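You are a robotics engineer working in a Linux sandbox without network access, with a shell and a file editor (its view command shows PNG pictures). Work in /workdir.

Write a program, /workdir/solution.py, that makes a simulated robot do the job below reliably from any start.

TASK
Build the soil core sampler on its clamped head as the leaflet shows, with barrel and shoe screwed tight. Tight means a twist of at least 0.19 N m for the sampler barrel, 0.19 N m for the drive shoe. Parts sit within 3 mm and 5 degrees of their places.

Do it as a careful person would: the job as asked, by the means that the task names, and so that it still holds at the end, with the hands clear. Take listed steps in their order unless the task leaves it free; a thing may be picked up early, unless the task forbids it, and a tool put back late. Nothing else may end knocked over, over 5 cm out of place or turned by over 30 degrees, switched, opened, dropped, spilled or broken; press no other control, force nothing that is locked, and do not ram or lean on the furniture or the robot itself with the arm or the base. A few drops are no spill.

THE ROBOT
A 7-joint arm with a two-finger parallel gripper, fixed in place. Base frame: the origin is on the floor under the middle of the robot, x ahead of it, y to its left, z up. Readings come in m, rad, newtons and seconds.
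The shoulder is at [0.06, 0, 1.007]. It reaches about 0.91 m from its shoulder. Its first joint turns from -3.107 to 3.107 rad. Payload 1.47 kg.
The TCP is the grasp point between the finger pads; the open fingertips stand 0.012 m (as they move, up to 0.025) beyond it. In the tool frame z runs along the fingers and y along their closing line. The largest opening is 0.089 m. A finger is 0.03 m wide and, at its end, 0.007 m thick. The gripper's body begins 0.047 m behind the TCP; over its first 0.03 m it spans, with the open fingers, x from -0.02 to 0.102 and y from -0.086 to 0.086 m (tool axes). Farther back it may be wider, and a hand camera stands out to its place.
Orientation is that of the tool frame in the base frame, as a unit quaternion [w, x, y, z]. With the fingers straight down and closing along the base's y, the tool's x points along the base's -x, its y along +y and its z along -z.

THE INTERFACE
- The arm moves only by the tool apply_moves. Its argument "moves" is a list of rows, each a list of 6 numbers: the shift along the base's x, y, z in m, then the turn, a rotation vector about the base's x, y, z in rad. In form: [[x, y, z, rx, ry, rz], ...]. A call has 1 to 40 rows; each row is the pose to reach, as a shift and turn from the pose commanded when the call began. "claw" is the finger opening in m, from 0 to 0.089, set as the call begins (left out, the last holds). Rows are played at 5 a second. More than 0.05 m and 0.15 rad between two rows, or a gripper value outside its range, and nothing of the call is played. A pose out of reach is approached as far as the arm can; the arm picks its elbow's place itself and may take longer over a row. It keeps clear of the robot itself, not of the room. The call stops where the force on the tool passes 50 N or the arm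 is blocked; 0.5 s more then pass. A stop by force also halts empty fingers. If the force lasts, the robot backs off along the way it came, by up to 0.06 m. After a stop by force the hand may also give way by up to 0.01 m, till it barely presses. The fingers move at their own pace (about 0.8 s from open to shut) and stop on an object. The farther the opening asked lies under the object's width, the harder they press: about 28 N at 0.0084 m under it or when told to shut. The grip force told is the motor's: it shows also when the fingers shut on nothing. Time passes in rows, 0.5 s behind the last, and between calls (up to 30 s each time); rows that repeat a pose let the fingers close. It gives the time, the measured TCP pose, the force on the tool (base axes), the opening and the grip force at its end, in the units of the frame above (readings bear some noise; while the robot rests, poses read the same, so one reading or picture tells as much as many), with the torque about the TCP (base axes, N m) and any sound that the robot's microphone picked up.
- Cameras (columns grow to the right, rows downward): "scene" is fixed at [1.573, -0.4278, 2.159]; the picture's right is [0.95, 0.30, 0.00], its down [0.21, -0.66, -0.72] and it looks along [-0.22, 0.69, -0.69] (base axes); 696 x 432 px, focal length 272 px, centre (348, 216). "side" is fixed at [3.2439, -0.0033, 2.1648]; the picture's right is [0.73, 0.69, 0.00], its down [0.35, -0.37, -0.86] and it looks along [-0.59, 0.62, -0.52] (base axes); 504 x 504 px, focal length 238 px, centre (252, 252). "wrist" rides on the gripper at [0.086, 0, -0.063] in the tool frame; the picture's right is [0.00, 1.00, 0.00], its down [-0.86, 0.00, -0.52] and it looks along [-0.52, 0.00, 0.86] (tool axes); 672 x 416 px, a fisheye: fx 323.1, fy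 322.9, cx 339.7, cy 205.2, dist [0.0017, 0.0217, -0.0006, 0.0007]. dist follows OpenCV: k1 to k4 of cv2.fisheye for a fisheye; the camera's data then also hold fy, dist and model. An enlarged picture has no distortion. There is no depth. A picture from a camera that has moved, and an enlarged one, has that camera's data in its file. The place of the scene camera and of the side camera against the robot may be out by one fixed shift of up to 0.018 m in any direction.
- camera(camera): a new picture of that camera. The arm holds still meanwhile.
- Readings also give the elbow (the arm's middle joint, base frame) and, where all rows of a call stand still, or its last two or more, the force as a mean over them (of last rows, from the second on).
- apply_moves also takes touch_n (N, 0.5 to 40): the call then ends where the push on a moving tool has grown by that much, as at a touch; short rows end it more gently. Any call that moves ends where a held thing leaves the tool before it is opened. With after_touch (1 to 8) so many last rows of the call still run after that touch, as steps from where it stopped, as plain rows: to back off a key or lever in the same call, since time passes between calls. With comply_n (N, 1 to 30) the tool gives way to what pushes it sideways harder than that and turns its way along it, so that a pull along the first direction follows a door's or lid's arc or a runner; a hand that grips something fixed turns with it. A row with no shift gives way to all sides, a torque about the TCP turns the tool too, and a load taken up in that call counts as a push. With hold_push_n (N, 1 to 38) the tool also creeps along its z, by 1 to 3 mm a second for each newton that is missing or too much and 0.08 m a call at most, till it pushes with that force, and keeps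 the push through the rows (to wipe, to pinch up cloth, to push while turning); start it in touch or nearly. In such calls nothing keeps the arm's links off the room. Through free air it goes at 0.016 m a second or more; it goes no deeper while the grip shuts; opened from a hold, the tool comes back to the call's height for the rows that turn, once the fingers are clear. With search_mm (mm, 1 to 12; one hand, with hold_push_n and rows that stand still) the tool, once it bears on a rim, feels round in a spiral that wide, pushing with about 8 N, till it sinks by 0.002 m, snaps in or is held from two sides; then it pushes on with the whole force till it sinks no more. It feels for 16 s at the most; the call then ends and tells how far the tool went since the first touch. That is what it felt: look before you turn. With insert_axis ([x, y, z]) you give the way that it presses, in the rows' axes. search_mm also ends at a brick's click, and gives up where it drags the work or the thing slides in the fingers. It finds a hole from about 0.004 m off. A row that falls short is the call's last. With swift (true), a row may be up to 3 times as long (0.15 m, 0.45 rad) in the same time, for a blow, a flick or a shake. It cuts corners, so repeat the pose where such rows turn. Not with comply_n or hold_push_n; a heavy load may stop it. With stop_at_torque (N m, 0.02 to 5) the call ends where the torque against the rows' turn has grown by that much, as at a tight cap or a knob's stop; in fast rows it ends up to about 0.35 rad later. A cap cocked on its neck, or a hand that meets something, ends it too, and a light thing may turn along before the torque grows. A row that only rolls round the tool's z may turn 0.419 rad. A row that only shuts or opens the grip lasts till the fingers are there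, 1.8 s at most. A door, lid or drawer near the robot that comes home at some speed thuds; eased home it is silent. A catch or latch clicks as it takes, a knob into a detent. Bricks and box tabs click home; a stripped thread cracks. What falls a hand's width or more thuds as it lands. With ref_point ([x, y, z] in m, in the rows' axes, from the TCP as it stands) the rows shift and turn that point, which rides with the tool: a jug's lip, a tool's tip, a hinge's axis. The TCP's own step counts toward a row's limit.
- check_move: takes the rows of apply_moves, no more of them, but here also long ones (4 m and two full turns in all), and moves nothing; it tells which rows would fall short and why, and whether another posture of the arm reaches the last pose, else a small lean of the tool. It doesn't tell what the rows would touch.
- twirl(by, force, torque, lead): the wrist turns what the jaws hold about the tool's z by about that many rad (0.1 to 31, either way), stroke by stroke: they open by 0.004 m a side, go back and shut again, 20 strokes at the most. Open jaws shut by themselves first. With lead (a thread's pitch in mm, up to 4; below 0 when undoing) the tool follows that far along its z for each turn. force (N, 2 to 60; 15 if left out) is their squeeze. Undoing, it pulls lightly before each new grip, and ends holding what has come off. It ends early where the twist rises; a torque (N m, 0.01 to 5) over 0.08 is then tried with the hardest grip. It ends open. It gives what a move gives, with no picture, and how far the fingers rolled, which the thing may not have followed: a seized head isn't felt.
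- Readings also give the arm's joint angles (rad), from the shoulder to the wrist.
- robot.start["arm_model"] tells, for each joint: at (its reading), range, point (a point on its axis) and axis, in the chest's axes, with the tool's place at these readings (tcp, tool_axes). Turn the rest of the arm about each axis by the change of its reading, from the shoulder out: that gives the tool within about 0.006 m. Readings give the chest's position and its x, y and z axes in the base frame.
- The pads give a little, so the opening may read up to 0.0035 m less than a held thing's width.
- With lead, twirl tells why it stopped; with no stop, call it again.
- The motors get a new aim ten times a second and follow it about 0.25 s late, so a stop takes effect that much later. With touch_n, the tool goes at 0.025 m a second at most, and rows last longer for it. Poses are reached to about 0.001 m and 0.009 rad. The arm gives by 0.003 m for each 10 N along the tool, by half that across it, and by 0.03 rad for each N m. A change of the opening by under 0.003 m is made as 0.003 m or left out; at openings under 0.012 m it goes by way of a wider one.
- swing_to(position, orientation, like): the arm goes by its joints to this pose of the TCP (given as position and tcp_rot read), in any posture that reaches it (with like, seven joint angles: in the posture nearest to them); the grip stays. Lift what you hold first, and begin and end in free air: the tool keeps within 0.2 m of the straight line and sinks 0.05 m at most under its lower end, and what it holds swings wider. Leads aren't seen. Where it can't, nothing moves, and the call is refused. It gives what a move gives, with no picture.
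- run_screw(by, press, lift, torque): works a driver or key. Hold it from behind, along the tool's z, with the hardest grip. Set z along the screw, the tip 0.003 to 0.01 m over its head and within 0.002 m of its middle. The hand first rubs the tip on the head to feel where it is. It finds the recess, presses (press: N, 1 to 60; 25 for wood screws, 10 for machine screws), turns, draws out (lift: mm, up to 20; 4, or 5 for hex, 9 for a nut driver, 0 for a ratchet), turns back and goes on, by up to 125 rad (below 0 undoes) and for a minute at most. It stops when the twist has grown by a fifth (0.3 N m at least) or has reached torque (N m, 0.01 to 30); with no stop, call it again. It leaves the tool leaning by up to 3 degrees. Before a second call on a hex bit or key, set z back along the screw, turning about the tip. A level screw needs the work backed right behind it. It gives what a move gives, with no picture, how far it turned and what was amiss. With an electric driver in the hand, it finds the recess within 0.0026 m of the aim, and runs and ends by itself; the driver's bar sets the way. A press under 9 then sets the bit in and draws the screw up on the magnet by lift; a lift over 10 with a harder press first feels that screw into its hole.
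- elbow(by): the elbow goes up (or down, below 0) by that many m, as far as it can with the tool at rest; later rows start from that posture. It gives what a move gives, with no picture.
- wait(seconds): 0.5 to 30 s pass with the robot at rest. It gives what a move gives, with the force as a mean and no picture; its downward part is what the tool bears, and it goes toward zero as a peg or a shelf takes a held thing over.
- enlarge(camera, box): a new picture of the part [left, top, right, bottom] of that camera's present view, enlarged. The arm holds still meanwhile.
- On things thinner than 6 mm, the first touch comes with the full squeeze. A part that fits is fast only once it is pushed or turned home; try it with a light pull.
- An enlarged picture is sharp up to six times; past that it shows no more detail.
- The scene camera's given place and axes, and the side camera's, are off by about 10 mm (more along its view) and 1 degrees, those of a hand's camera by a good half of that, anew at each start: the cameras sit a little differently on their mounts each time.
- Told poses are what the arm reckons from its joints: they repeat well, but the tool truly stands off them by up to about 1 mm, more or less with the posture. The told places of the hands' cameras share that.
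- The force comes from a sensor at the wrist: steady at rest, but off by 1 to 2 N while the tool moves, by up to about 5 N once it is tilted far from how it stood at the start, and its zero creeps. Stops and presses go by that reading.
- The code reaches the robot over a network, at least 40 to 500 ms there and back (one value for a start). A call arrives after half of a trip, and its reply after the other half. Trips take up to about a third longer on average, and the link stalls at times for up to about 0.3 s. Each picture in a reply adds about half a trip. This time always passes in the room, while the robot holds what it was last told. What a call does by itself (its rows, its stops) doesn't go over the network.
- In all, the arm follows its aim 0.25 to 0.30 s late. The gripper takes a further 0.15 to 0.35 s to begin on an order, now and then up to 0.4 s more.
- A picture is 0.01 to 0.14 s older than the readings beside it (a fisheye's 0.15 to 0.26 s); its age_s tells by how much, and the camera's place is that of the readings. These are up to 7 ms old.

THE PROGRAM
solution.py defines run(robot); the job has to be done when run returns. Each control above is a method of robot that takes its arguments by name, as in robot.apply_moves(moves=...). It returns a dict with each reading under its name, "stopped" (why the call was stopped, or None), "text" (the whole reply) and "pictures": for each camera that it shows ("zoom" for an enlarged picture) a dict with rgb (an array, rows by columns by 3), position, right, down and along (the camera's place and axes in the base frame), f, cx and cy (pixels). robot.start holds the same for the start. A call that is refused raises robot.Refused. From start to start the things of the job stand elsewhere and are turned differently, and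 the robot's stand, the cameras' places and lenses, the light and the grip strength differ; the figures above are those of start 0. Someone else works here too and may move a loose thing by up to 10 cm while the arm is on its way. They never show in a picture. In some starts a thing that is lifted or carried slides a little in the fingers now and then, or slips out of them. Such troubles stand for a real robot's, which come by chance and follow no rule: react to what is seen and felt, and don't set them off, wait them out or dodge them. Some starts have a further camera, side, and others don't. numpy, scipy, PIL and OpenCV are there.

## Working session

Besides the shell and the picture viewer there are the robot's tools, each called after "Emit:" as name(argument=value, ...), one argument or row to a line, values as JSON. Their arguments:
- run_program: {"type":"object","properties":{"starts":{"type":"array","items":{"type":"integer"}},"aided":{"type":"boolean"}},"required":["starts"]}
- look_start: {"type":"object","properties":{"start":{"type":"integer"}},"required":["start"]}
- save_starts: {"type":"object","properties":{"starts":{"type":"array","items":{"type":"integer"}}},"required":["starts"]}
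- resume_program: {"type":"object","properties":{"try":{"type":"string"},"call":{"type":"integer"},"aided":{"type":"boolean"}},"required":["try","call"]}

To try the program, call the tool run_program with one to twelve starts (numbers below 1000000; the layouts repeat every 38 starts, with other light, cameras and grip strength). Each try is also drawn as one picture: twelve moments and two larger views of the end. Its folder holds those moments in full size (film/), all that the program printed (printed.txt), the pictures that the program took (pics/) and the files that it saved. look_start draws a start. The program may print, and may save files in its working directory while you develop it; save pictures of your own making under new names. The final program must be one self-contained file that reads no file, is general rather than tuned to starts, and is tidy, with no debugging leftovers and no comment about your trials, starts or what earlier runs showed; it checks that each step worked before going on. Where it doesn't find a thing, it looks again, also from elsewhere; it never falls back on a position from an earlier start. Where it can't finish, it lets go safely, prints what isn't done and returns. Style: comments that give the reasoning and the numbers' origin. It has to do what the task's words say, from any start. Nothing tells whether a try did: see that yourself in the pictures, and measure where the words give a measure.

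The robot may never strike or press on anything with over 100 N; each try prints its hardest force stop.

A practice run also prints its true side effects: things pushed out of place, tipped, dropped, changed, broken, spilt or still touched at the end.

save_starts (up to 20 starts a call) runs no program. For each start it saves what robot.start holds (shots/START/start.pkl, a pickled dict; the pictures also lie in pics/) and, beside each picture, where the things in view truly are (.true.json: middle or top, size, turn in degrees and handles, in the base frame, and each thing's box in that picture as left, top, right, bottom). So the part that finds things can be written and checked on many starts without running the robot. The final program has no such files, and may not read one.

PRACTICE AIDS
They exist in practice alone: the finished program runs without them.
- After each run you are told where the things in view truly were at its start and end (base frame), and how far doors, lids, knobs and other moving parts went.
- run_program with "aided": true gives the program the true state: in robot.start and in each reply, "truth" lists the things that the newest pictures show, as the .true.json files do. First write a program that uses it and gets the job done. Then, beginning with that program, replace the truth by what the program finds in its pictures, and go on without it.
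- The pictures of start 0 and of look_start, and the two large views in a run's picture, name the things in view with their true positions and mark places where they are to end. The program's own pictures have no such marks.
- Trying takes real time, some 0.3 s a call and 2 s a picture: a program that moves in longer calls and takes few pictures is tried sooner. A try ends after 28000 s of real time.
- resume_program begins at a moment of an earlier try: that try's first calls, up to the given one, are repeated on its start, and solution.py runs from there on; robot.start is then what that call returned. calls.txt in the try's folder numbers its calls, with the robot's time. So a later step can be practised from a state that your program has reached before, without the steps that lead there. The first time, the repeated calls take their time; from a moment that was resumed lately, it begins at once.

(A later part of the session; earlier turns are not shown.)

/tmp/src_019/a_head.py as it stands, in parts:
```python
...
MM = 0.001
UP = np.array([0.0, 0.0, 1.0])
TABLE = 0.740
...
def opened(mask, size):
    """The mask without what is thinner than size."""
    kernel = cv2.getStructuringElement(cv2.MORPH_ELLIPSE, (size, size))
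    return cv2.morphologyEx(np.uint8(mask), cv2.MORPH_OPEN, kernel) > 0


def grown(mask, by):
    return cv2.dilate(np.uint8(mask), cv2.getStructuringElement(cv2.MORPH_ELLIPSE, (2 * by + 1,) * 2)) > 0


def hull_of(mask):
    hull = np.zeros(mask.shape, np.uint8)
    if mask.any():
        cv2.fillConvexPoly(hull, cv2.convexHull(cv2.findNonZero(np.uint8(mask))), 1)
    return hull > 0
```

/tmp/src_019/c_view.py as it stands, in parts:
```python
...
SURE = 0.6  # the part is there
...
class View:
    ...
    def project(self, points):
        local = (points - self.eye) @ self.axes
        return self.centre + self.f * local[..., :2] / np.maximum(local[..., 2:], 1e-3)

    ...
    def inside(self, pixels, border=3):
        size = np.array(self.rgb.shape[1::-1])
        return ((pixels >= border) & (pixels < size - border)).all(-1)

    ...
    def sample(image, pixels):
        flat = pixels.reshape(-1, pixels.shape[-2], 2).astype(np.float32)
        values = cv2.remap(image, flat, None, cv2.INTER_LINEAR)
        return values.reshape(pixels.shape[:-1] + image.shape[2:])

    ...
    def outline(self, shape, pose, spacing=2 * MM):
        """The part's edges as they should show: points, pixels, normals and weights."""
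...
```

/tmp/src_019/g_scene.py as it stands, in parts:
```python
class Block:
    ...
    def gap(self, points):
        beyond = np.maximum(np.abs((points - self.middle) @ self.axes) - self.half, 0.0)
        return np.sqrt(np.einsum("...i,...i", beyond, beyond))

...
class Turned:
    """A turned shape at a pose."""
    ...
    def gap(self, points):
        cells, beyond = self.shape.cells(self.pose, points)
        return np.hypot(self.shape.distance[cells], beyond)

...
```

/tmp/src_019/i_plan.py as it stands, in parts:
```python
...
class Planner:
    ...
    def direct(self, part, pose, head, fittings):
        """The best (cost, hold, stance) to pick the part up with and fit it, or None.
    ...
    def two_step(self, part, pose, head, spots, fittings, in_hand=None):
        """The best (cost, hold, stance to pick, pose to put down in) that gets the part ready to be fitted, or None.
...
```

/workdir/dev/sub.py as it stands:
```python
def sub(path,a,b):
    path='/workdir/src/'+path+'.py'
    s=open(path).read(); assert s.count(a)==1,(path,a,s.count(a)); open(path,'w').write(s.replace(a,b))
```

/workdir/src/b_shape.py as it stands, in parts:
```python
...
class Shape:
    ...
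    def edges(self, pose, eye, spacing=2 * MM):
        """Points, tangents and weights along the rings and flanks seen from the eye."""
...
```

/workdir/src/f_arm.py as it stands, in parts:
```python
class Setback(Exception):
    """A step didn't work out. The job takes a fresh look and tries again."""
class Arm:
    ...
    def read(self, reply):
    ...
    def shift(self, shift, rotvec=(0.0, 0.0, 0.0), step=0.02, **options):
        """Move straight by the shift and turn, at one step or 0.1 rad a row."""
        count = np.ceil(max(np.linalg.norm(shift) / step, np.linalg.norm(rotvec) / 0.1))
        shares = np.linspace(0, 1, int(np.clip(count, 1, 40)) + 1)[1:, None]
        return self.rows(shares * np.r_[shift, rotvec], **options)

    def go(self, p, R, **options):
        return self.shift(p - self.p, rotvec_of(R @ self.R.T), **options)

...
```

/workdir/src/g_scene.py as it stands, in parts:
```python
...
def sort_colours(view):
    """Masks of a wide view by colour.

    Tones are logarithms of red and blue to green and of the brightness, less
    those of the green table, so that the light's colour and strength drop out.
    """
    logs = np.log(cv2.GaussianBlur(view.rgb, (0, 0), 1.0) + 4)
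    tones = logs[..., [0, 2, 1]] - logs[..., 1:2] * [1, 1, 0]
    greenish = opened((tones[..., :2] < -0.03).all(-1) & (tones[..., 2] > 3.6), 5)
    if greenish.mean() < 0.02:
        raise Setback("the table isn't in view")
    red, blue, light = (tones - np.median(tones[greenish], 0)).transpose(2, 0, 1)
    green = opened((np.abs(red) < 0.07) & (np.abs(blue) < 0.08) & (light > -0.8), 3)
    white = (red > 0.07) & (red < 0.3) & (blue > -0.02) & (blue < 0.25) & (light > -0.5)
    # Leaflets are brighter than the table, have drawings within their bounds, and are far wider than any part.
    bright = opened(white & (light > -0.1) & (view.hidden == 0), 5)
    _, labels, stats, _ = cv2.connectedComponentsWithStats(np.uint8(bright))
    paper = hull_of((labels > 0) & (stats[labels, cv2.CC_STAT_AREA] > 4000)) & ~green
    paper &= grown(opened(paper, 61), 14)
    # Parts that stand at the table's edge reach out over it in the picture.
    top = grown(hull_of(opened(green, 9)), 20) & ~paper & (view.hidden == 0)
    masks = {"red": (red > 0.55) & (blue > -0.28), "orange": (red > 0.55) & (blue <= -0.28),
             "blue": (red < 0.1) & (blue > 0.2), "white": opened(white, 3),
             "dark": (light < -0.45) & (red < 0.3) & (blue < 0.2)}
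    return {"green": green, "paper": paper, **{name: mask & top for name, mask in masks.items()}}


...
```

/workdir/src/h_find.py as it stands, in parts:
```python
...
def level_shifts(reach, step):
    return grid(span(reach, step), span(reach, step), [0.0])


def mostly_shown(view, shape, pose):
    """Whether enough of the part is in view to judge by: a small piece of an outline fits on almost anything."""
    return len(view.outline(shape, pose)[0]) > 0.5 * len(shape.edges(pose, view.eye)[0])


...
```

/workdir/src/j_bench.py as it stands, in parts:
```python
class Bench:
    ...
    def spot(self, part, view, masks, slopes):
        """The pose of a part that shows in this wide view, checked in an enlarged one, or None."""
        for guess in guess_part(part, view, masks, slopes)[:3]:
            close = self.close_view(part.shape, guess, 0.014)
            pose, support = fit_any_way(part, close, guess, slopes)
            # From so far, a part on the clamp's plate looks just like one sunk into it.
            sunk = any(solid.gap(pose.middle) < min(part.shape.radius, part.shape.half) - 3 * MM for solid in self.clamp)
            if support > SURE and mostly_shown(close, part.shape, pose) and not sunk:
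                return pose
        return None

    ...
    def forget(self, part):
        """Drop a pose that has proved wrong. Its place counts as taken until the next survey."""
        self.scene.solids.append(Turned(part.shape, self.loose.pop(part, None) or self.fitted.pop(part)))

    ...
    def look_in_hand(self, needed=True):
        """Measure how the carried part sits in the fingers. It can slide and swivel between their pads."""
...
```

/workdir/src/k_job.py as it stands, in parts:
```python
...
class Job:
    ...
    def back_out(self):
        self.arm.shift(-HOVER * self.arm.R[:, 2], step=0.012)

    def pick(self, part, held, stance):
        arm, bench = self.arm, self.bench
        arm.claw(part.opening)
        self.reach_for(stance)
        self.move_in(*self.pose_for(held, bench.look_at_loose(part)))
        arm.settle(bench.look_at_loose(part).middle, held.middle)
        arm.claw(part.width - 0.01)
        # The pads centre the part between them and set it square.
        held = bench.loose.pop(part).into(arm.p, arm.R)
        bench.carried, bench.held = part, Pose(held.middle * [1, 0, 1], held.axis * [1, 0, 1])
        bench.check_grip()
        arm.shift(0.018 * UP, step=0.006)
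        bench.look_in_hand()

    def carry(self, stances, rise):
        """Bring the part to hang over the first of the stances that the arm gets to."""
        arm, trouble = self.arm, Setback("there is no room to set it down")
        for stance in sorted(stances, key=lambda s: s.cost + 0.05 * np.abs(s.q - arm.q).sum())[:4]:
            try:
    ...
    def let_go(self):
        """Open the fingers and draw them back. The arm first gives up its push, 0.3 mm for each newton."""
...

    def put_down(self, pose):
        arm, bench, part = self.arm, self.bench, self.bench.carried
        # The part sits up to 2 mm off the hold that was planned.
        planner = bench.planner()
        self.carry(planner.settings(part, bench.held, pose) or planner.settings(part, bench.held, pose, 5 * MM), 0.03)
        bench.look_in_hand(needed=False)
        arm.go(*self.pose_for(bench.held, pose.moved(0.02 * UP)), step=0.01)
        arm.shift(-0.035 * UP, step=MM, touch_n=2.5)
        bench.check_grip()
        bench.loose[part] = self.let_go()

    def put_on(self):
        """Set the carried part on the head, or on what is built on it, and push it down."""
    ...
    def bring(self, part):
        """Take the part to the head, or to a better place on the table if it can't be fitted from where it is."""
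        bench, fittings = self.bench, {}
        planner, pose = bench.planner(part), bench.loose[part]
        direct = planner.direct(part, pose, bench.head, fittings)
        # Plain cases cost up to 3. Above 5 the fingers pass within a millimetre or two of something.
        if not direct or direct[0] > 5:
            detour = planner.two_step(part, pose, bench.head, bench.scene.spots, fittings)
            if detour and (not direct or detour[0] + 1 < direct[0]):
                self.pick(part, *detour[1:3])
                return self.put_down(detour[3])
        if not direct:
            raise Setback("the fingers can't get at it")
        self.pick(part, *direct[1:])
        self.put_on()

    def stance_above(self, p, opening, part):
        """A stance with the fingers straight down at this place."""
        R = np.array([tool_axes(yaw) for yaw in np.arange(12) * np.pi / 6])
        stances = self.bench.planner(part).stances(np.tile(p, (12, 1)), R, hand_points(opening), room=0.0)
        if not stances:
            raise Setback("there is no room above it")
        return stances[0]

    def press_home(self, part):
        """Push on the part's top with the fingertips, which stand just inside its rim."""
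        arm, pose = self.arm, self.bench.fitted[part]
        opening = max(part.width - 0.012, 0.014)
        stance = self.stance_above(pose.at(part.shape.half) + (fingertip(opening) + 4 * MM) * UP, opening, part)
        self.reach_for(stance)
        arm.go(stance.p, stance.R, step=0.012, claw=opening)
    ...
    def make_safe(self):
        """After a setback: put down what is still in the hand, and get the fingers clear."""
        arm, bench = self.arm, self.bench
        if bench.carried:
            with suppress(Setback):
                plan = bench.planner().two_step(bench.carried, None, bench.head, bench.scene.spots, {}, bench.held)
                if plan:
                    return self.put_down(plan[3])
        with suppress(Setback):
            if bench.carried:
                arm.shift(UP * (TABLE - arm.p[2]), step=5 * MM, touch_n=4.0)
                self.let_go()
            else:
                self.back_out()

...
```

View /tmp/m.png

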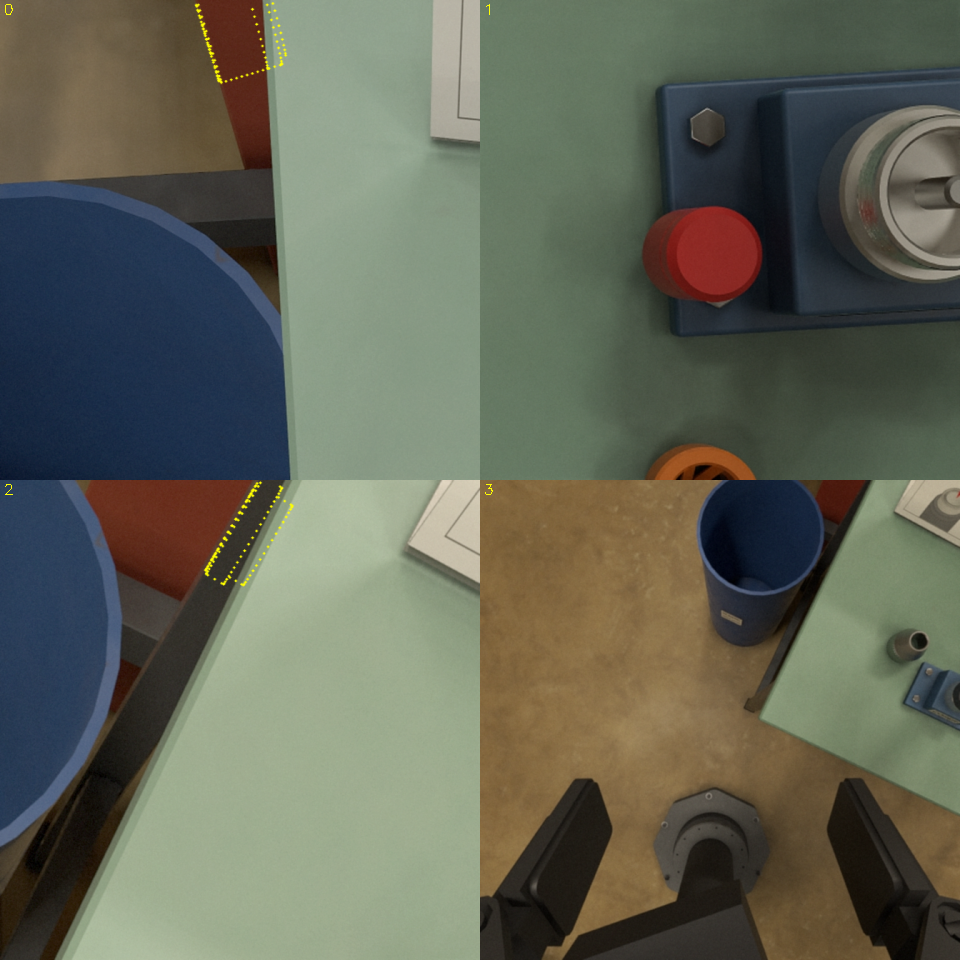

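```bash
cd /workdir && python3 - <<'E'
exec(open('dev/sub.py').read())
sub('g_scene','''    top = grown(hull_of(opened(green, 9)), 20) & ~paper & (view.hidden == 0)
''','''    table = hull_of(opened(green, 9))
    top = grown(table, 20) & ~paper & (view.hidden == 0)
''')
sub('g_scene','''return {"green": green, "paper": paper, **''','''return {"green": green, "table": table, "paper": paper, **''')
sub('h_find','''    return len(view.outline(shape, pose)[0]) > 0.5 * len(shape.edges(pose, view.eye)[0])
''','''    edges = shape.edges(pose, view.eye)[0]
    return view.inside(view.project(edges)).mean() > 0.9 and len(view.outline(shape, pose)[0]) > 0.5 * len(edges)
''')
sub('j_bench','''            if support > SURE and mostly_shown(close, part.shape, pose) and not sunk:
''','''            # Bars beyond the table's edge pass for the straight flanks of a lying part.
            under = np.r_[pose.middle[:2], TABLE] + level_shifts(6 * MM, 6 * MM)
            on_table = view.sample(np.uint8(masks["table"]), view.project(under)).all()
            if support > SURE and mostly_shown(close, part.shape, pose) and on_table and not sunk:
''')
sub('k_job','''        arm.shift(0.018 * UP, step=0.006)
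        bench.look_in_hand()
''','''        arm.shift(0.018 * UP, step=0.006)
        try:
            bench.look_in_hand()
        except Setback:
            self.set_down_here()  # a doubtful hold isn't carried anywhere
            raise
''')
sub('k_job','''    def put_down(self, pose):''','''    def set_down_here(self):
        """Lower what is in the hand, if anything, till it rests, and let it go."""
        if self.bench.carried:
            self.arm.shift(UP * (TABLE - self.arm.p[2]), step=5 * MM, touch_n=4.0)
            self.let_go()

    def put_down(self, pose):''')
sub('k_job','''            if bench.carried:
                arm.shift(UP * (TABLE - arm.p[2]), step=5 * MM, touch_n=4.0)
                self.let_go()
            else:
                self.back_out()
''','''            self.set_down_here() if bench.carried else self.back_out()
''')
sub('k_job','''            self.set_down_here() if bench.carried else self.back_out()
''','''            if bench.carried:
                self.set_down_here()
            else:
                self.back_out()
''')
sub('k_job','''get the fingers clear."""
        arm, bench = self.arm, self.bench
''','''get the fingers clear."""
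        bench = self.bench
''')
sub('k_job','''        if not direct:
            raise Setback("the fingers can't get at it")
        self.pick(part, *direct[1:])
        self.put_on()
''','''        if not direct:
            return self.make_room(part)
        self.pick(part, *direct[1:])
        self.put_on()

    def make_room(self, part):
        """Move the nearest of the other parts that hem this one in."""
        bench = self.bench
        gaps = {other: Turned(other.shape, pose).gap(bench.loose[part].middle) - part.shape.reach
                for other, pose in bench.loose.items() if other is not part}
        for other in sorted(gaps, key=gaps.get):
            planner = bench.planner(other)
            # The hand's body is 0.1 m wide.
            if gaps[other] < 0.05 and (plan := planner.two_step(other, bench.loose[other], bench.head, bench.scene.spots, {})):
                self.pick(other, *plan[1:3])
                return self.put_down(plan[3])
        bench.forget(part)
        raise Setback("the fingers can't get at it")
''')
E
cat /tmp/t9.py | head -40
```

```text
exec(open('/workdir/dev/lib.py').read())
st=pickle.load(open('/workdir/shots/1/start.pkl','rb')); ch=Chain(st)
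h=Pose([.556,.194,.7843]); table=Block(np.r_[.5,.2,TABLE-1.0],np.eye(3),[2.,2.,1.])
spots=grid(span(.15,.02)+.55,span(.3,.02)+.1,[TABLE])
def sl(h): return int(round(np.degrees(np.arctan2(-h.axis[0],-h.axis[2])))),(h.middle*1e3).round(1)
for k,part in [(3,CATCHER)]:
    solids=[table]+clamp_solids(h,0.)+[Turned(HEAD,h)]+[Turned(p.shape,standing(p,h,p.seat)) for p in PARTS[:k]]
    pl=Planner(ch,solids)
    for s in part.slopes:
        pose=resting(part.shape,[.5,.05],np.cos(s)*level(2.)+np.sin(s)*UP); t0=time.process_time(); fit={}
        d=pl.direct(part,pose,h,fit); t=None
        if not d or d[0]>5: t=pl.two_step(part,pose,h,spots,fit)
        print(part.name,round(np.degrees(s)),'direct',d and (round(d[0],1),sl(d[1])),'two',t and (round(t[0],1),sl(t[1]),t[3].axis.round(2)),'cpu %.0f'%(time.process_time()-t0),flush=True)
```

```bash
cd /workdir && ls && ls src dev && wc -l src/*.py && cat dev/build.sh
```

```text
__pycache__
dev
pics
runs
shots
solution.py
src
start0
dev:
build.sh
drops.py
hooks.py
lg.sh
lib.py
meas.py
mont.py
prof.py
scene.py
sub.py
x0.py

src:
a_head.py
b_shape.py
c_view.py
d_parts.py
e_hand.py
f_arm.py
g_scene.py
h_find.py
i_plan.py
j_bench.py
k_job.py
   75 src/a_head.py
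   98 src/b_shape.py
  164 src/c_view.py
   53 src/d_parts.py
  106 src/e_hand.py
  121 src/f_arm.py
  154 src/g_scene.py
  192 src/h_find.py
  191 src/i_plan.py
  257 src/j_bench.py
  294 src/k_job.py
 1705 total
#!/bin/bash
# build.sh [extra.py ...] : solution.py = src + extras (dev only)
cd /workdir; cat src/*.py "$@" > solution.py; python3 -m pyflakes solution.py 2>/dev/null | head; python3 -m py_compile solution.py
```

```bash
cd /workdir && cat src/a_head.py src/b_shape.py src/c_view.py src/d_parts.py src/e_hand.py
```

```text
"""Build the soil core sampler on its clamped head, in the leaflet's order."""
import functools
from contextlib import suppress
from itertools import islice

import cv2
import numpy as np
from scipy.ndimage import maximum_filter1d
from scipy.optimize import least_squares
from scipy.spatial.transform import Rotation

MM = 0.001
UP = np.array([0.0, 0.0, 1.0])
TABLE = 0.740


def unit(v):
    return v / np.linalg.norm(v)


def turn(rotvec):
    return Rotation.from_rotvec(rotvec).as_matrix()


def rotvec_of(matrix):
    return Rotation.from_matrix(matrix).as_rotvec()


def level(azimuth):
    """The level unit vector at this azimuth."""
    return np.array([np.cos(azimuth), np.sin(azimuth), 0.0])


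def azimuth_of(v):
    return np.arctan2(v[1], v[0])


def angle_between(a, b):
    return np.arctan2(np.linalg.norm(np.cross(a, b)), a @ b)


def across(axis):
    """Two unit vectors square to the axis and to each other."""
    u = unit(np.cross(axis, UP if abs(axis[2]) < 0.7 else level(0.0)))
    return u, np.cross(axis, u)


def grid(*spans):
    """All combinations of the values in the spans, one per row."""
    return np.stack(np.meshgrid(*spans, indexing="ij"), -1).reshape(-1, len(spans))


def span(half, step):
    """Values from -half to half, zero among them."""
    n = int(np.ceil(half / step - 1e-9))
    return np.arange(-n, n + 1) * step


def opened(mask, size):
    """The mask without what is thinner than size."""
    kernel = cv2.getStructuringElement(cv2.MORPH_ELLIPSE, (size, size))
    return cv2.morphologyEx(np.uint8(mask), cv2.MORPH_OPEN, kernel) > 0


def grown(mask, by):
    return cv2.dilate(np.uint8(mask), cv2.getStructuringElement(cv2.MORPH_ELLIPSE, (2 * by + 1,) * 2)) > 0


def hull_of(mask):
    hull = np.zeros(mask.shape, np.uint8)
    if mask.any():
        cv2.fillConvexPoly(hull, cv2.convexHull(cv2.findNonZero(np.uint8(mask))), 1)
    return hull > 0


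class Pose:
    """Where a turned part is: its middle, and its axis from foot to top."""

    def __init__(self, middle, axis=UP):
        self.middle = np.array(middle, float)
        self.axis = unit(np.array(axis, float))

    def at(self, height):
        return self.middle + height * self.axis

    def moved(self, shift, rotvec=(0.0, 0.0, 0.0)):
        return Pose(self.middle + shift, turn(rotvec) @ self.axis)

    def into(self, p, R):
        """This pose in the axes of the frame (p, R)."""
        return Pose(R.T @ (self.middle - p), R.T @ self.axis)

    def out_of(self, p, R):
        return Pose(p + R @ self.middle, R @ self.axis)


class Shape:
    """A turned part, given by its cross-section.

    The outline runs up the outside and down the inside as (radius, height) in
    mm. A corner that shows as a sharp ring in a picture has a third entry, the
    weight of that ring in a fit.
    """

    CELL = 0.2 * MM

    def __init__(self, outline):
        corners = np.array([c[:2] for c in outline], float) * MM
        self.radius, self.height = corners.max(0)
        self.half = self.height / 2
        self.reach = np.hypot(self.radius, self.half)  # of the ball that holds it
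        self.corners = corners - [0.0, self.half]
        self.rings = [(i, c[2]) for i, c in enumerate(outline) if len(c) > 2]
        # Row i is the outward normal, as (radial, axial), of the face from corner i to the next.
        self.normals = (np.roll(corners, -1, 0) - corners)[:, ::-1] * [1, -1]
        solid = np.zeros((int(self.height / self.CELL) + 3, int(self.radius / self.CELL) + 3), np.uint8)
        cv2.fillPoly(solid, [np.round(corners / self.CELL + [0, 1]).astype(np.int32)], 1)
        self.distance = self.CELL * cv2.distanceTransform(1 - solid, cv2.DIST_L2, 5)
        # Its own edges are hidden by a core 0.4 mm leaner, so that a line of sight may graze it.
        self.core = cv2.erode(solid, np.ones((5, 5), np.uint8)).astype(bool)

    def cells(self, pose, points):
        """The nearest cell of the cross-section for each point, and how far beyond the cells it lies."""
        local = points - pose.middle
        z = local @ pose.axis
        r = np.sqrt(np.maximum(np.einsum("...i,...i", local, local) - z ** 2, 0.0))
        row, col = (z + self.half) / self.CELL + 1, r / self.CELL
        near = np.clip(row, 0, self.core.shape[0] - 1), np.minimum(col, self.core.shape[1] - 1)
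        return tuple((i + 0.5).astype(int) for i in near), self.CELL * np.hypot(row - near[0], col - near[1])

    def blocks(self, pose, points, eye):
        """Which of the points this part hides from the eye."""
        rays = eye - points
        rays /= np.linalg.norm(rays, axis=1)[:, None]
        nearest = np.einsum("ij,ij->i", pose.middle - points, rays)
        steps = np.maximum(nearest[:, None] + span(self.reach, 0.9 * MM), 0.5 * MM)
        return self.core[self.cells(pose, points[:, None] + steps[..., None] * rays[:, None])[0]].any(1)

    def edges(self, pose, eye, spacing=2 * MM):
        """Points, tangents and weights along the rings and flanks seen from the eye."""
        sight = eye - pose.middle
        high = sight @ pose.axis
        side = sight - high * pose.axis + 1e-6 * across(pose.axis)[0]
        u = unit(side)
        v = np.cross(pose.axis, u)
        points, tangents, weights = [], [], []
        for i, weight in self.rings:
            r, z = self.corners[i]
            t = np.linspace(0, 2 * np.pi, max(16, int(2 * np.pi * r / spacing)), endpoint=False)
            # A ring shows only where one of the two faces that meet in it is turned to the eye.
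            to_eye = np.c_[np.linalg.norm(side) * np.cos(t) - r, np.full(len(t), high - z)]
            t = t[(to_eye @ self.normals[[i - 1, i]].T > 0).any(1), None]
            points.append(pose.at(z) + r * (np.cos(t) * u + np.sin(t) * v))
            tangents.append(np.cos(t) * v - np.sin(t) * u)
            weights.append(np.full(len(t), weight))
        for (r0, z0), (r1, z1) in zip(self.corners, self.corners[1:]):
            if z1 - z0 < 4 * MM or min(r0, r1) < 3 * MM:
                continue
            # A flank lies where the wall's normal is square to the line of sight.
            cos = (r0 + (r1 - r0) / (z1 - z0) * (high - z0)) / np.linalg.norm(side)
            if abs(cos) < 0.95:
                t = np.linspace(0.1, 0.9, max(3, int((z1 - z0) / spacing)))[:, None]
                for sin in np.sqrt(1 - cos ** 2) * np.array([1, -1]):
                    out = cos * u + sin * v
                    run = (r1 - r0) * out + (z1 - z0) * pose.axis
                    points.append(pose.at(z0) + r0 * out + t * run)
                    tangents.append(np.tile(unit(run), (len(t), 1)))
                    weights.append(np.ones(len(t)))
        points, tangents, weights = (np.concatenate(x) for x in (points, tangents, weights))
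        seen = ~self.blocks(pose, points, eye)
        return points[seen], tangents[seen], weights[seen]


# Shares of an outline that lie on edges. A wrong guess gets up to about half.
SURE = 0.6  # the part is there
PLAIN = 0.8  # and no better fit need be looked for


class View:
    """An enlarged picture (a pinhole view) with the camera's corrected pose."""

    def __init__(self, picture, mount=np.zeros(6)):
        self.rgb = np.asarray(picture["rgb"], np.float32)
        self.f = picture["f"]
        self.centre = np.array([picture["cx"], picture["cy"]])
        self.told_eye = np.array(picture["position"], float)
        axes = np.array([picture["right"], picture["down"], picture["along"]], float).T
        self.told_axes = Rotation.from_matrix(axes).as_matrix()
        self.hidden = np.zeros(self.rgb.shape[:2], np.uint8)  # pixels to leave out
        self.covers = []  # solids that may stand in the way
        self.slopes = {}
        self.set_mount(mount)

    def set_mount(self, mount):
        """Apply the mount's error: a shift and a turn in the camera's own axes."""
        self.eye = self.told_eye + self.told_axes @ mount[:3]
        self.axes = self.told_axes @ turn(mount[3:])

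    def project(self, points):
        local = (points - self.eye) @ self.axes
        return self.centre + self.f * local[..., :2] / np.maximum(local[..., 2:], 1e-3)

    def onto(self, pixels, height):
        """Where the pixels' lines of sight meet the level plane at this height."""
        flat = (np.asarray(pixels, float) - self.centre) / self.f
        rays = np.concatenate([flat, np.ones_like(flat[..., :1])], -1) @ self.axes.T
        return self.eye + rays * (height - self.eye[2]) / np.minimum(rays[..., 2:], -1e-3)

    def inside(self, pixels, border=3):
        size = np.array(self.rgb.shape[1::-1])
        return ((pixels >= border) & (pixels < size - border)).all(-1)

    def silhouette(self, corners):
        """The mask of what the convex body with these corners covers."""
        mask = np.zeros(self.hidden.shape, np.uint8)
        corners = corners[(corners - self.eye) @ self.axes[:, 2] > 0.01]
        if len(corners) > 2:
            pixels = np.round(np.clip(self.project(corners), -2e4, 2e4)).astype(np.int32)
            cv2.fillConvexPoly(mask, cv2.convexHull(pixels), 1)
        return mask

    def hide(self, corners):
        self.hidden |= self.silhouette(corners)

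    def shows(self, points):
        pixels = self.project(points)
        return self.inside(pixels) & (self.sample(self.hidden, pixels) == 0)

    def pixel_size(self, point):
        return ((point - self.eye) @ self.axes[:, 2]) / self.f

    @staticmethod
    def sample(image, pixels):
        flat = pixels.reshape(-1, pixels.shape[-2], 2).astype(np.float32)
        values = cv2.remap(image, flat, None, cv2.INTER_LINEAR)
        return values.reshape(pixels.shape[:-1] + image.shape[2:])

    def edge_at(self, pixels, normals, blur):
        """The squared colour step across the normals, and how edge-like it is (0 to 1)."""
        if blur not in self.slopes:
            # The root evens out the contrast of black and of bright parts.
            image = cv2.GaussianBlur(np.sqrt((self.rgb + 4) / 255), (0, 0), blur)
            dx, dy = (cv2.Sobel(image, cv2.CV_32F, *d) * (blur / 8) for d in ((1, 0), (0, 1)))
            tensor = np.dstack([(dx * dx).sum(2), (dx * dy).sum(2), (dy * dy).sum(2)])
            grain = np.median(tensor[::4, ::4, 0] + tensor[::4, ::4, 2])
            self.slopes[blur] = tensor, 0.012 ** 2 + 2 * grain
        tensor, floor = self.slopes[blur]
        t = self.sample(tensor, pixels)
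        nx, ny = normals[..., 0], normals[..., 1]
        step = np.maximum(t[..., 0] * nx * nx + 2 * t[..., 1] * nx * ny + t[..., 2] * ny * ny, 0.0)
        along = np.maximum(t[..., 0] + t[..., 2] - step, 0.0)
        return step, step / (step + 6 * along + floor)

    def outline(self, shape, pose, spacing=2 * MM):
        """The part's edges as they should show: points, pixels, normals and weights."""
        points, tangents, weights = shape.edges(pose, self.eye, spacing)
        pixels = self.project(points)
        keep = self.shows(points)
        sights = points[:, None] + np.linspace(0.01, 0.6, 60)[:, None] * (self.eye - points)[:, None]
        for cover in self.covers:
            keep &= cover.gap(sights).min(1) > 0.1 * MM
        run = self.project(points + 0.1 * MM * tangents) - pixels
        normals = run[:, ::-1] * [1, -1] / (np.linalg.norm(run, axis=1)[:, None] + 1e-9)
        return points[keep], pixels[keep], normals[keep], weights[keep]

    def search(self, shape, poses, shifts, step):
        """Try each pose with all shifts (step apart). Returns distinct (pose, score) pairs, the best first."""
        found = [(poses[0], 0.0)]
        for pose in poses:
            points, _, normals, weights = self.outline(shape, pose, 3 * MM)
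            if len(points) < 20:
                continue
            blur = float(np.clip(np.round(0.3 * step / np.median(self.pixel_size(points))), 1, 8))
            _, edgy = self.edge_at(self.project(points + shifts[:, None]), normals, blur)
            scores = edgy @ weights / weights.sum()
            for _ in range(3):
                best = shifts[scores.argmax()]
                found.append((pose.moved(best), scores.max()))
                scores[np.linalg.norm(shifts - best, axis=1) < 1.5 * step] = 0.0
        return sorted(found, key=lambda one: -one[1])

    def locate(self, shape, poses, shifts, step, free, tries=5):
        """Search, then fit. Chamfers and grooves lie side by side, so more than the best find is tried."""
        best = (poses[0], 0.0)
        for pose, _ in self.search(shape, poses, shifts, step)[:tries]:
            best = max(best, self.fit(shape, pose, free), key=lambda fit: fit[1])
            if best[1] > PLAIN or best[1] < 0.15:
                break
        return best

    def match(self, pixels, normals, reach):
        """For each point, the offset (px) to the edge within reach and the trust in it."""
        offsets = span(reach + 1, 0.5)
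        step, edgy = self.edge_at(pixels[:, None] + offsets[:, None] * normals[:, None], normals[:, None], 1.0)
        step = np.sqrt(step)
        peak = (step[:, 1:-1] >= step[:, :-2]) & (step[:, 1:-1] > step[:, 2:])
        merit = peak * np.sqrt(step[:, 1:-1]) * edgy[:, 1:-1] * np.exp(-(offsets[1:-1] / reach) ** 2)
        rows, i = np.arange(len(pixels)), merit.argmax(1) + 1
        left, top, right = step[rows, i - 1], step[rows, i], step[rows, i + 1]
        between = np.clip(0.5 * (right - left) / (2 * top - left - right + 1e-9), -0.5, 0.5)
        return offsets[i] + 0.5 * between, edgy[rows, i] * (merit.max(1) > 0)

    def fit(self, shape, pose, free, reach=1.0 * MM):
        """Pull the pose onto the picture's edges.

        Each row of free is one way the part may move (a shift and a turn), as
        long as it is likely to have moved. Returns the pose and its support:
        the share of the outline that lies on an edge.
        """
        free, moved, support = np.array(free, float), np.zeros(len(free)), 0.0
        pixel = self.pixel_size(pose.middle)
        for share in (1.0, 1.0, 0.7, 0.5, 0.4, 0.3, 0.3):
            window = max(2.0, share * reach / pixel)
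            points, pixels, normals, weights = self.outline(shape, pose)
            if len(points) < 20:
                return pose, 0.0
            offsets, trust = self.match(pixels, normals, window)
            ways = free[:, None, :3] + np.cross(free[:, None, 3:], points - pose.middle)
            slope = ((self.project(points + 0.01 * ways) - pixels) * normals).sum(-1).T / 0.01
            change = np.zeros(len(free))
            for _ in range(4):
                miss = offsets - slope @ change
                # Neighbouring points err alike, so ten of them count as one.
                w = 0.1 * weights * trust / (1 + (miss / (0.35 * window)) ** 2)
                change = np.linalg.solve(slope.T * w @ slope + np.eye(len(free)), slope.T * w @ offsets - moved)
            moved += change
            pose = pose.moved(*np.split(change @ free, 2))
            near = np.abs(offsets - slope @ change) < max(1.2, 0.3 * MM / pixel)
            support = (weights * near * (trust > 0.4)).sum() / weights.sum()
        return pose, support


def ways(shifts=(), turns=()):
    """Rows for View.fit from shift vectors and turn vectors."""
    return [np.r_[s, 0, 0, 0] for s in shifts] + [np.r_[0, 0, 0, t] for t in turns]


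class Part:
    """One part of the sampler. Lengths are given in mm, heights above the table.

    entry: where its foot meets what it goes on. rest: where it comes to stand
    when pushed on. seat: where it ends, lower than rest if it is screwed.
    grips: where the fingers take it, as (height on the part, depth of the
    fingertips beyond that point).
    """

    def __init__(self, name, colour, entry, rest, seat, grips, outline, slopes=(90, 0, -90)):
        self.name, self.colour, self.shape = name, colour, Shape(outline)
        self.entry, self.rest, self.seat = TABLE + np.array([entry, rest, seat]) * MM
        self.screwed = seat < rest
        # A pushed part that has gone on by 5 mm stays when let go, and can be pressed home after.
        self.stays = self.rest if self.screwed else max(self.rest, self.entry - 5 * MM)
        self.grips = np.array(grips) * MM
        self.slopes = np.radians(slopes)  # of its axis when it lies on the table, the usual one first
        self.width = 2 * self.shape.radius
        self.opening = self.width + 14 * MM


# The cross-sections were measured in close pictures. The head's starts on the clamp's block.
HEAD = Shape([(0, 0), (22.5, 0), (22.5, 11, 0.5), (21.5, 12, 0.5), (19, 12), (19, 22), (18.8, 23, 0.5),
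              (18, 24, 1), (16.1, 24, 1), (15.3, 23.2, 0.5), (15.3, 12), (4, 12), (4, 27.5, 0.7),
              (3, 28.5, 1), (0, 28.5)])
RIM = 24 * MM - HEAD.half
PLATE = np.array([54.5, 34.0, 8.0]) * MM  # half length, half width and height
BLOCK = np.array([29.0, 29.0, 30.0]) * MM
BOLT = np.array([46.0, 23.0, 13.0]) * MM

# In the leaflet's order. The grips leave free what has to go into the part below.
PISTON = Part("ejector piston", "red", 58.5, 42, 42, [(19, 5), (12, 5), (6, 5)],
              [(4, 0, 3), (11.8, 0, 0.7), (12.4, 0.6, 1), (12.4, 17, 0.5), (12.4, 22, 1), (10.4, 24, 1), (0, 24),
               (0, 17), (4, 17)])
LINER = Part("core liner", "white", 66, 42, 42, [(62, 12), (50, 7), (20, 7)],
             [(12.7, 0.8, 1), (13.45, 0, 0.7), (14.3, 0, 0.7), (15, 0.8, 1), (15, 79.2, 1), (14.3, 80, 0.7),
              (13.45, 80, 0.7), (12.7, 79.2, 1)], slopes=(90, 0))
BARREL = Part("sampler barrel", "dark", 122, 48, 42, [(42, 12), (42, 8), (54, 10), (30, 10)],
              [(19.45, 0.8, 1), (20.3, 0, 0.5), (22.7, 0, 0.7), (23.5, 0.8, 0.7), (23.55, 11.3, 0.7), (22.7, 12),
               (23.5, 12.8, 0.7), (23.45, 40), (23.85, 40), (23.85, 65), (23.45, 65), (23.5, 69.15, 0.7),
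               (22.7, 70, 0.5), (18.2, 70), (18.8, 70.65, 0.7), (19.1, 71.5), (19.1, 78.4), (18.8, 79.15, 0.5),
               (18, 80, 0.7), (16.3, 80, 0.7), (15.5, 79.1, 1), (15.5, 70.7, 0.7), (15.5, 12), (19.45, 12)],
              slopes=(0, 90, -90))
CATCHER = Part("core catcher", "orange", 122, 115, 115, [(12, 3.3), (12.5, 2), (11.5, 5), (9, 3.3)],
               [(10.1, 0), (11.7, 0), (12.5, 0.8, 1), (12.5, 7.1), (15.05, 7.2, 1), (15.05, 14.65, 1),
                (14.25, 15.5, 1), (10.95, 15.5, 1), (10.15, 14.65, 1)], slopes=(90, 0, 20, -90))
SHOE = Part("drive shoe", "dark", 131, 118, 112, [(12, 7), (14, 4), (11, 11)],
            [(19.45, 0.8, 1), (20.3, 0, 0.5), (22.9, 0, 0.7), (23.7, 0.6, 0.7), (23.9, 2), (23.9, 17),
             (23.8, 19.7, 0.7), (23.55, 20.6, 0.7), (13.7, 38, 1), (12.2, 38, 1), (11.5, 37, 1), (11.5, 25),
             (19.45, 12)], slopes=(90, 0, -27, -90))
PARTS = [PISTON, LINER, BARREL, CATCHER, SHOE]


def fingertip(opening):
    """How far the fingertips stand beyond the TCP. Each finger swings on a 55 mm link."""
    return np.sqrt(0.055 ** 2 - (opening / 2 - 0.009) ** 2) - 0.0293


def hand_boxes(opening):
    """The hand in the tool frame, as pairs of opposite corners. The first six are the fingers."""
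    y, z = opening / 2 / MM, fingertip(opening) / MM
    finger = np.array([[(-15, y, z - 14), (15, y + 7, z)],
                       [(-15, y, z - 45), (15, y + 14, z - 14)],
                       [(-15, y, -47), (15, y + 28, z - 45)]])
    body = [[(-12, -y - 42, -90), (12, y + 42, -47)],  # knuckles
            [(-20, -50, -77), (20, 50, -47)],  # palm
            [(-38, -50, -150), (38, 50, -77)],  # motor housing
            [(-55, -18, -120), (-38, 18, -75)],  # connector
            [(38, -15, -100), (108, 15, -50)]]  # camera and its bracket
    return np.concatenate([finger, finger * [1, -1, 1], body]) * MM


@functools.lru_cache
def hand_points(opening, shut=None):
    """Points all over the hand, with the margin each is to keep for the model's error.

    With shut, the fingertips are there a second time, at that opening.
    """
    boxes = [(box, i < 6) for i, box in enumerate(hand_boxes(opening))]
    if shut is not None:
        boxes += [(box, True) for box in hand_boxes(shut)[[0, 3]]]
    points, margins = [], []
    for (low, high), is_finger in boxes:
        counts = np.ceil(np.abs(high - low) / (0.01 if is_finger else 0.022) - 1e-6).astype(int) + 1
        box = grid(*map(np.linspace, low, high, counts))
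        points.append(box[((box == low) | (box == high)).any(1)])
        margins.append(np.full(len(points[-1]), 0.0 if is_finger else 3 * MM))
    return np.concatenate(points), np.concatenate(margins)


def tool_axes(yaw, pitch=0.0):
    """Fingers down with the camera looking toward the yaw, then swung that way by the pitch."""
    return turn(yaw * UP) @ turn([0.0, -pitch, 0.0]) @ np.diag([-1.0, 1.0, -1.0])


class Chain:
    """The arm's kinematics, for many postures at a time."""

    EASY = np.array([0.0, 0.0, 0.0, 1.8, 0.0, 1.2, 0.0])  # elbow up, wrist in mid-range
    LINK_RADIUS = 0.055

    def __init__(self, start):
        model, chest = start["arm_model"], np.array(start["chest axes"])
        self.zero = np.array(model["at"])
        self.low, self.high = np.array(model["range"]).T + [[0.08], [-0.08]]
        self.points = start["chest position"] + np.array(model["point"]) @ chest
        self.axes = np.array([unit(axis) for axis in np.array(model["axis"]) @ chest])
        self.p = start["chest position"] + np.array(model["tcp"]) @ chest
        self.R = Rotation.from_matrix((np.array(model["tool_axes"]) @ chest).T).as_matrix()
        self.shoulder = self.points[0]

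    def forward(self, q):
        """The tool's place and axes, and a point and the axis of each joint."""
        R, shift = np.tile(np.eye(3), (len(q), 1, 1)), np.zeros((len(q), 3))
        points, axes = np.zeros((2, len(q), 7, 3))
        for j in range(7):
            points[:, j], axes[:, j] = R @ self.points[j] + shift, R @ self.axes[j]
            R = turn(axes[:, j] * (q[:, j:j + 1] - self.zero[j])) @ R
            shift = points[:, j] - R @ self.points[j]
        return R @ self.p + shift, R @ self.R, points, axes

    def links(self, q):
        """Points along the forearm and the wrist."""
        p, R, joints, _ = self.forward(q)
        corners = [joints[:, 3], joints[:, 5], p - 0.25 * R[..., 2], p - 0.17 * R[..., 2]]
        return np.concatenate([np.linspace(a, b, n, axis=1) for a, b, n in zip(corners, corners[1:], (7, 3, 3))], 1)

    def solve(self, p, R, near=None):
        """Postures for the poses, and which of them are reached.

        They lie close to the postures in near. Without those the spare freedom
        goes to keep the elbow up, where it is clear of everything.
        """
        if near is None:
            q = np.tile(self.EASY, (len(p), 1))
            q[:, 0] = azimuth_of((p - 0.2 * R[..., 2] - self.shoulder).T)
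            # The last joint starts where it has least left to turn.
            _, held, _, axes = self.forward(q)
            q[:, 6] = (rotvec_of(R @ held.transpose(0, 2, 1)) * axes[:, 6]).sum(1)
            pull = np.array([0.0, 0.0, 0.3, 0.0, 0.03, 0.0, 0.0])
        else:
            q, pull = near.copy(), np.zeros(7)
        for i in range(40):
            at, held, points, axes = self.forward(q)
            # A radian counts as 0.3 m, the length of the hand.
            miss = np.c_[p - at, 0.3 * rotvec_of(R @ held.transpose(0, 2, 1))]
            slope = np.concatenate([np.cross(axes, at[:, None] - points), 0.3 * axes], 2)
            step = -q * pull * (i < 30)
            if near is not None and np.abs(miss).max() < 0.01 * MM or near is not None and i > 12:
                break
            miss -= np.einsum("nj,njk->nk", step, slope)
            weights = np.linalg.solve(slope.transpose(0, 2, 1) @ slope + 1e-4 * np.eye(6), miss[..., None])
            step += (slope @ weights)[..., 0]
            q += step * 0.4 / np.maximum(np.abs(step).max(1, keepdims=True), 0.4)
            q[:, :6] = np.clip(q[:, :6], self.low[:6], self.high[:6])
        q[:, 6] = (q[:, 6] + np.pi) % (2 * np.pi) - np.pi
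        return q, (np.linalg.norm(miss, axis=1) < 0.5 * MM) & (np.abs(q[:, 6]) < self.high[6])
```

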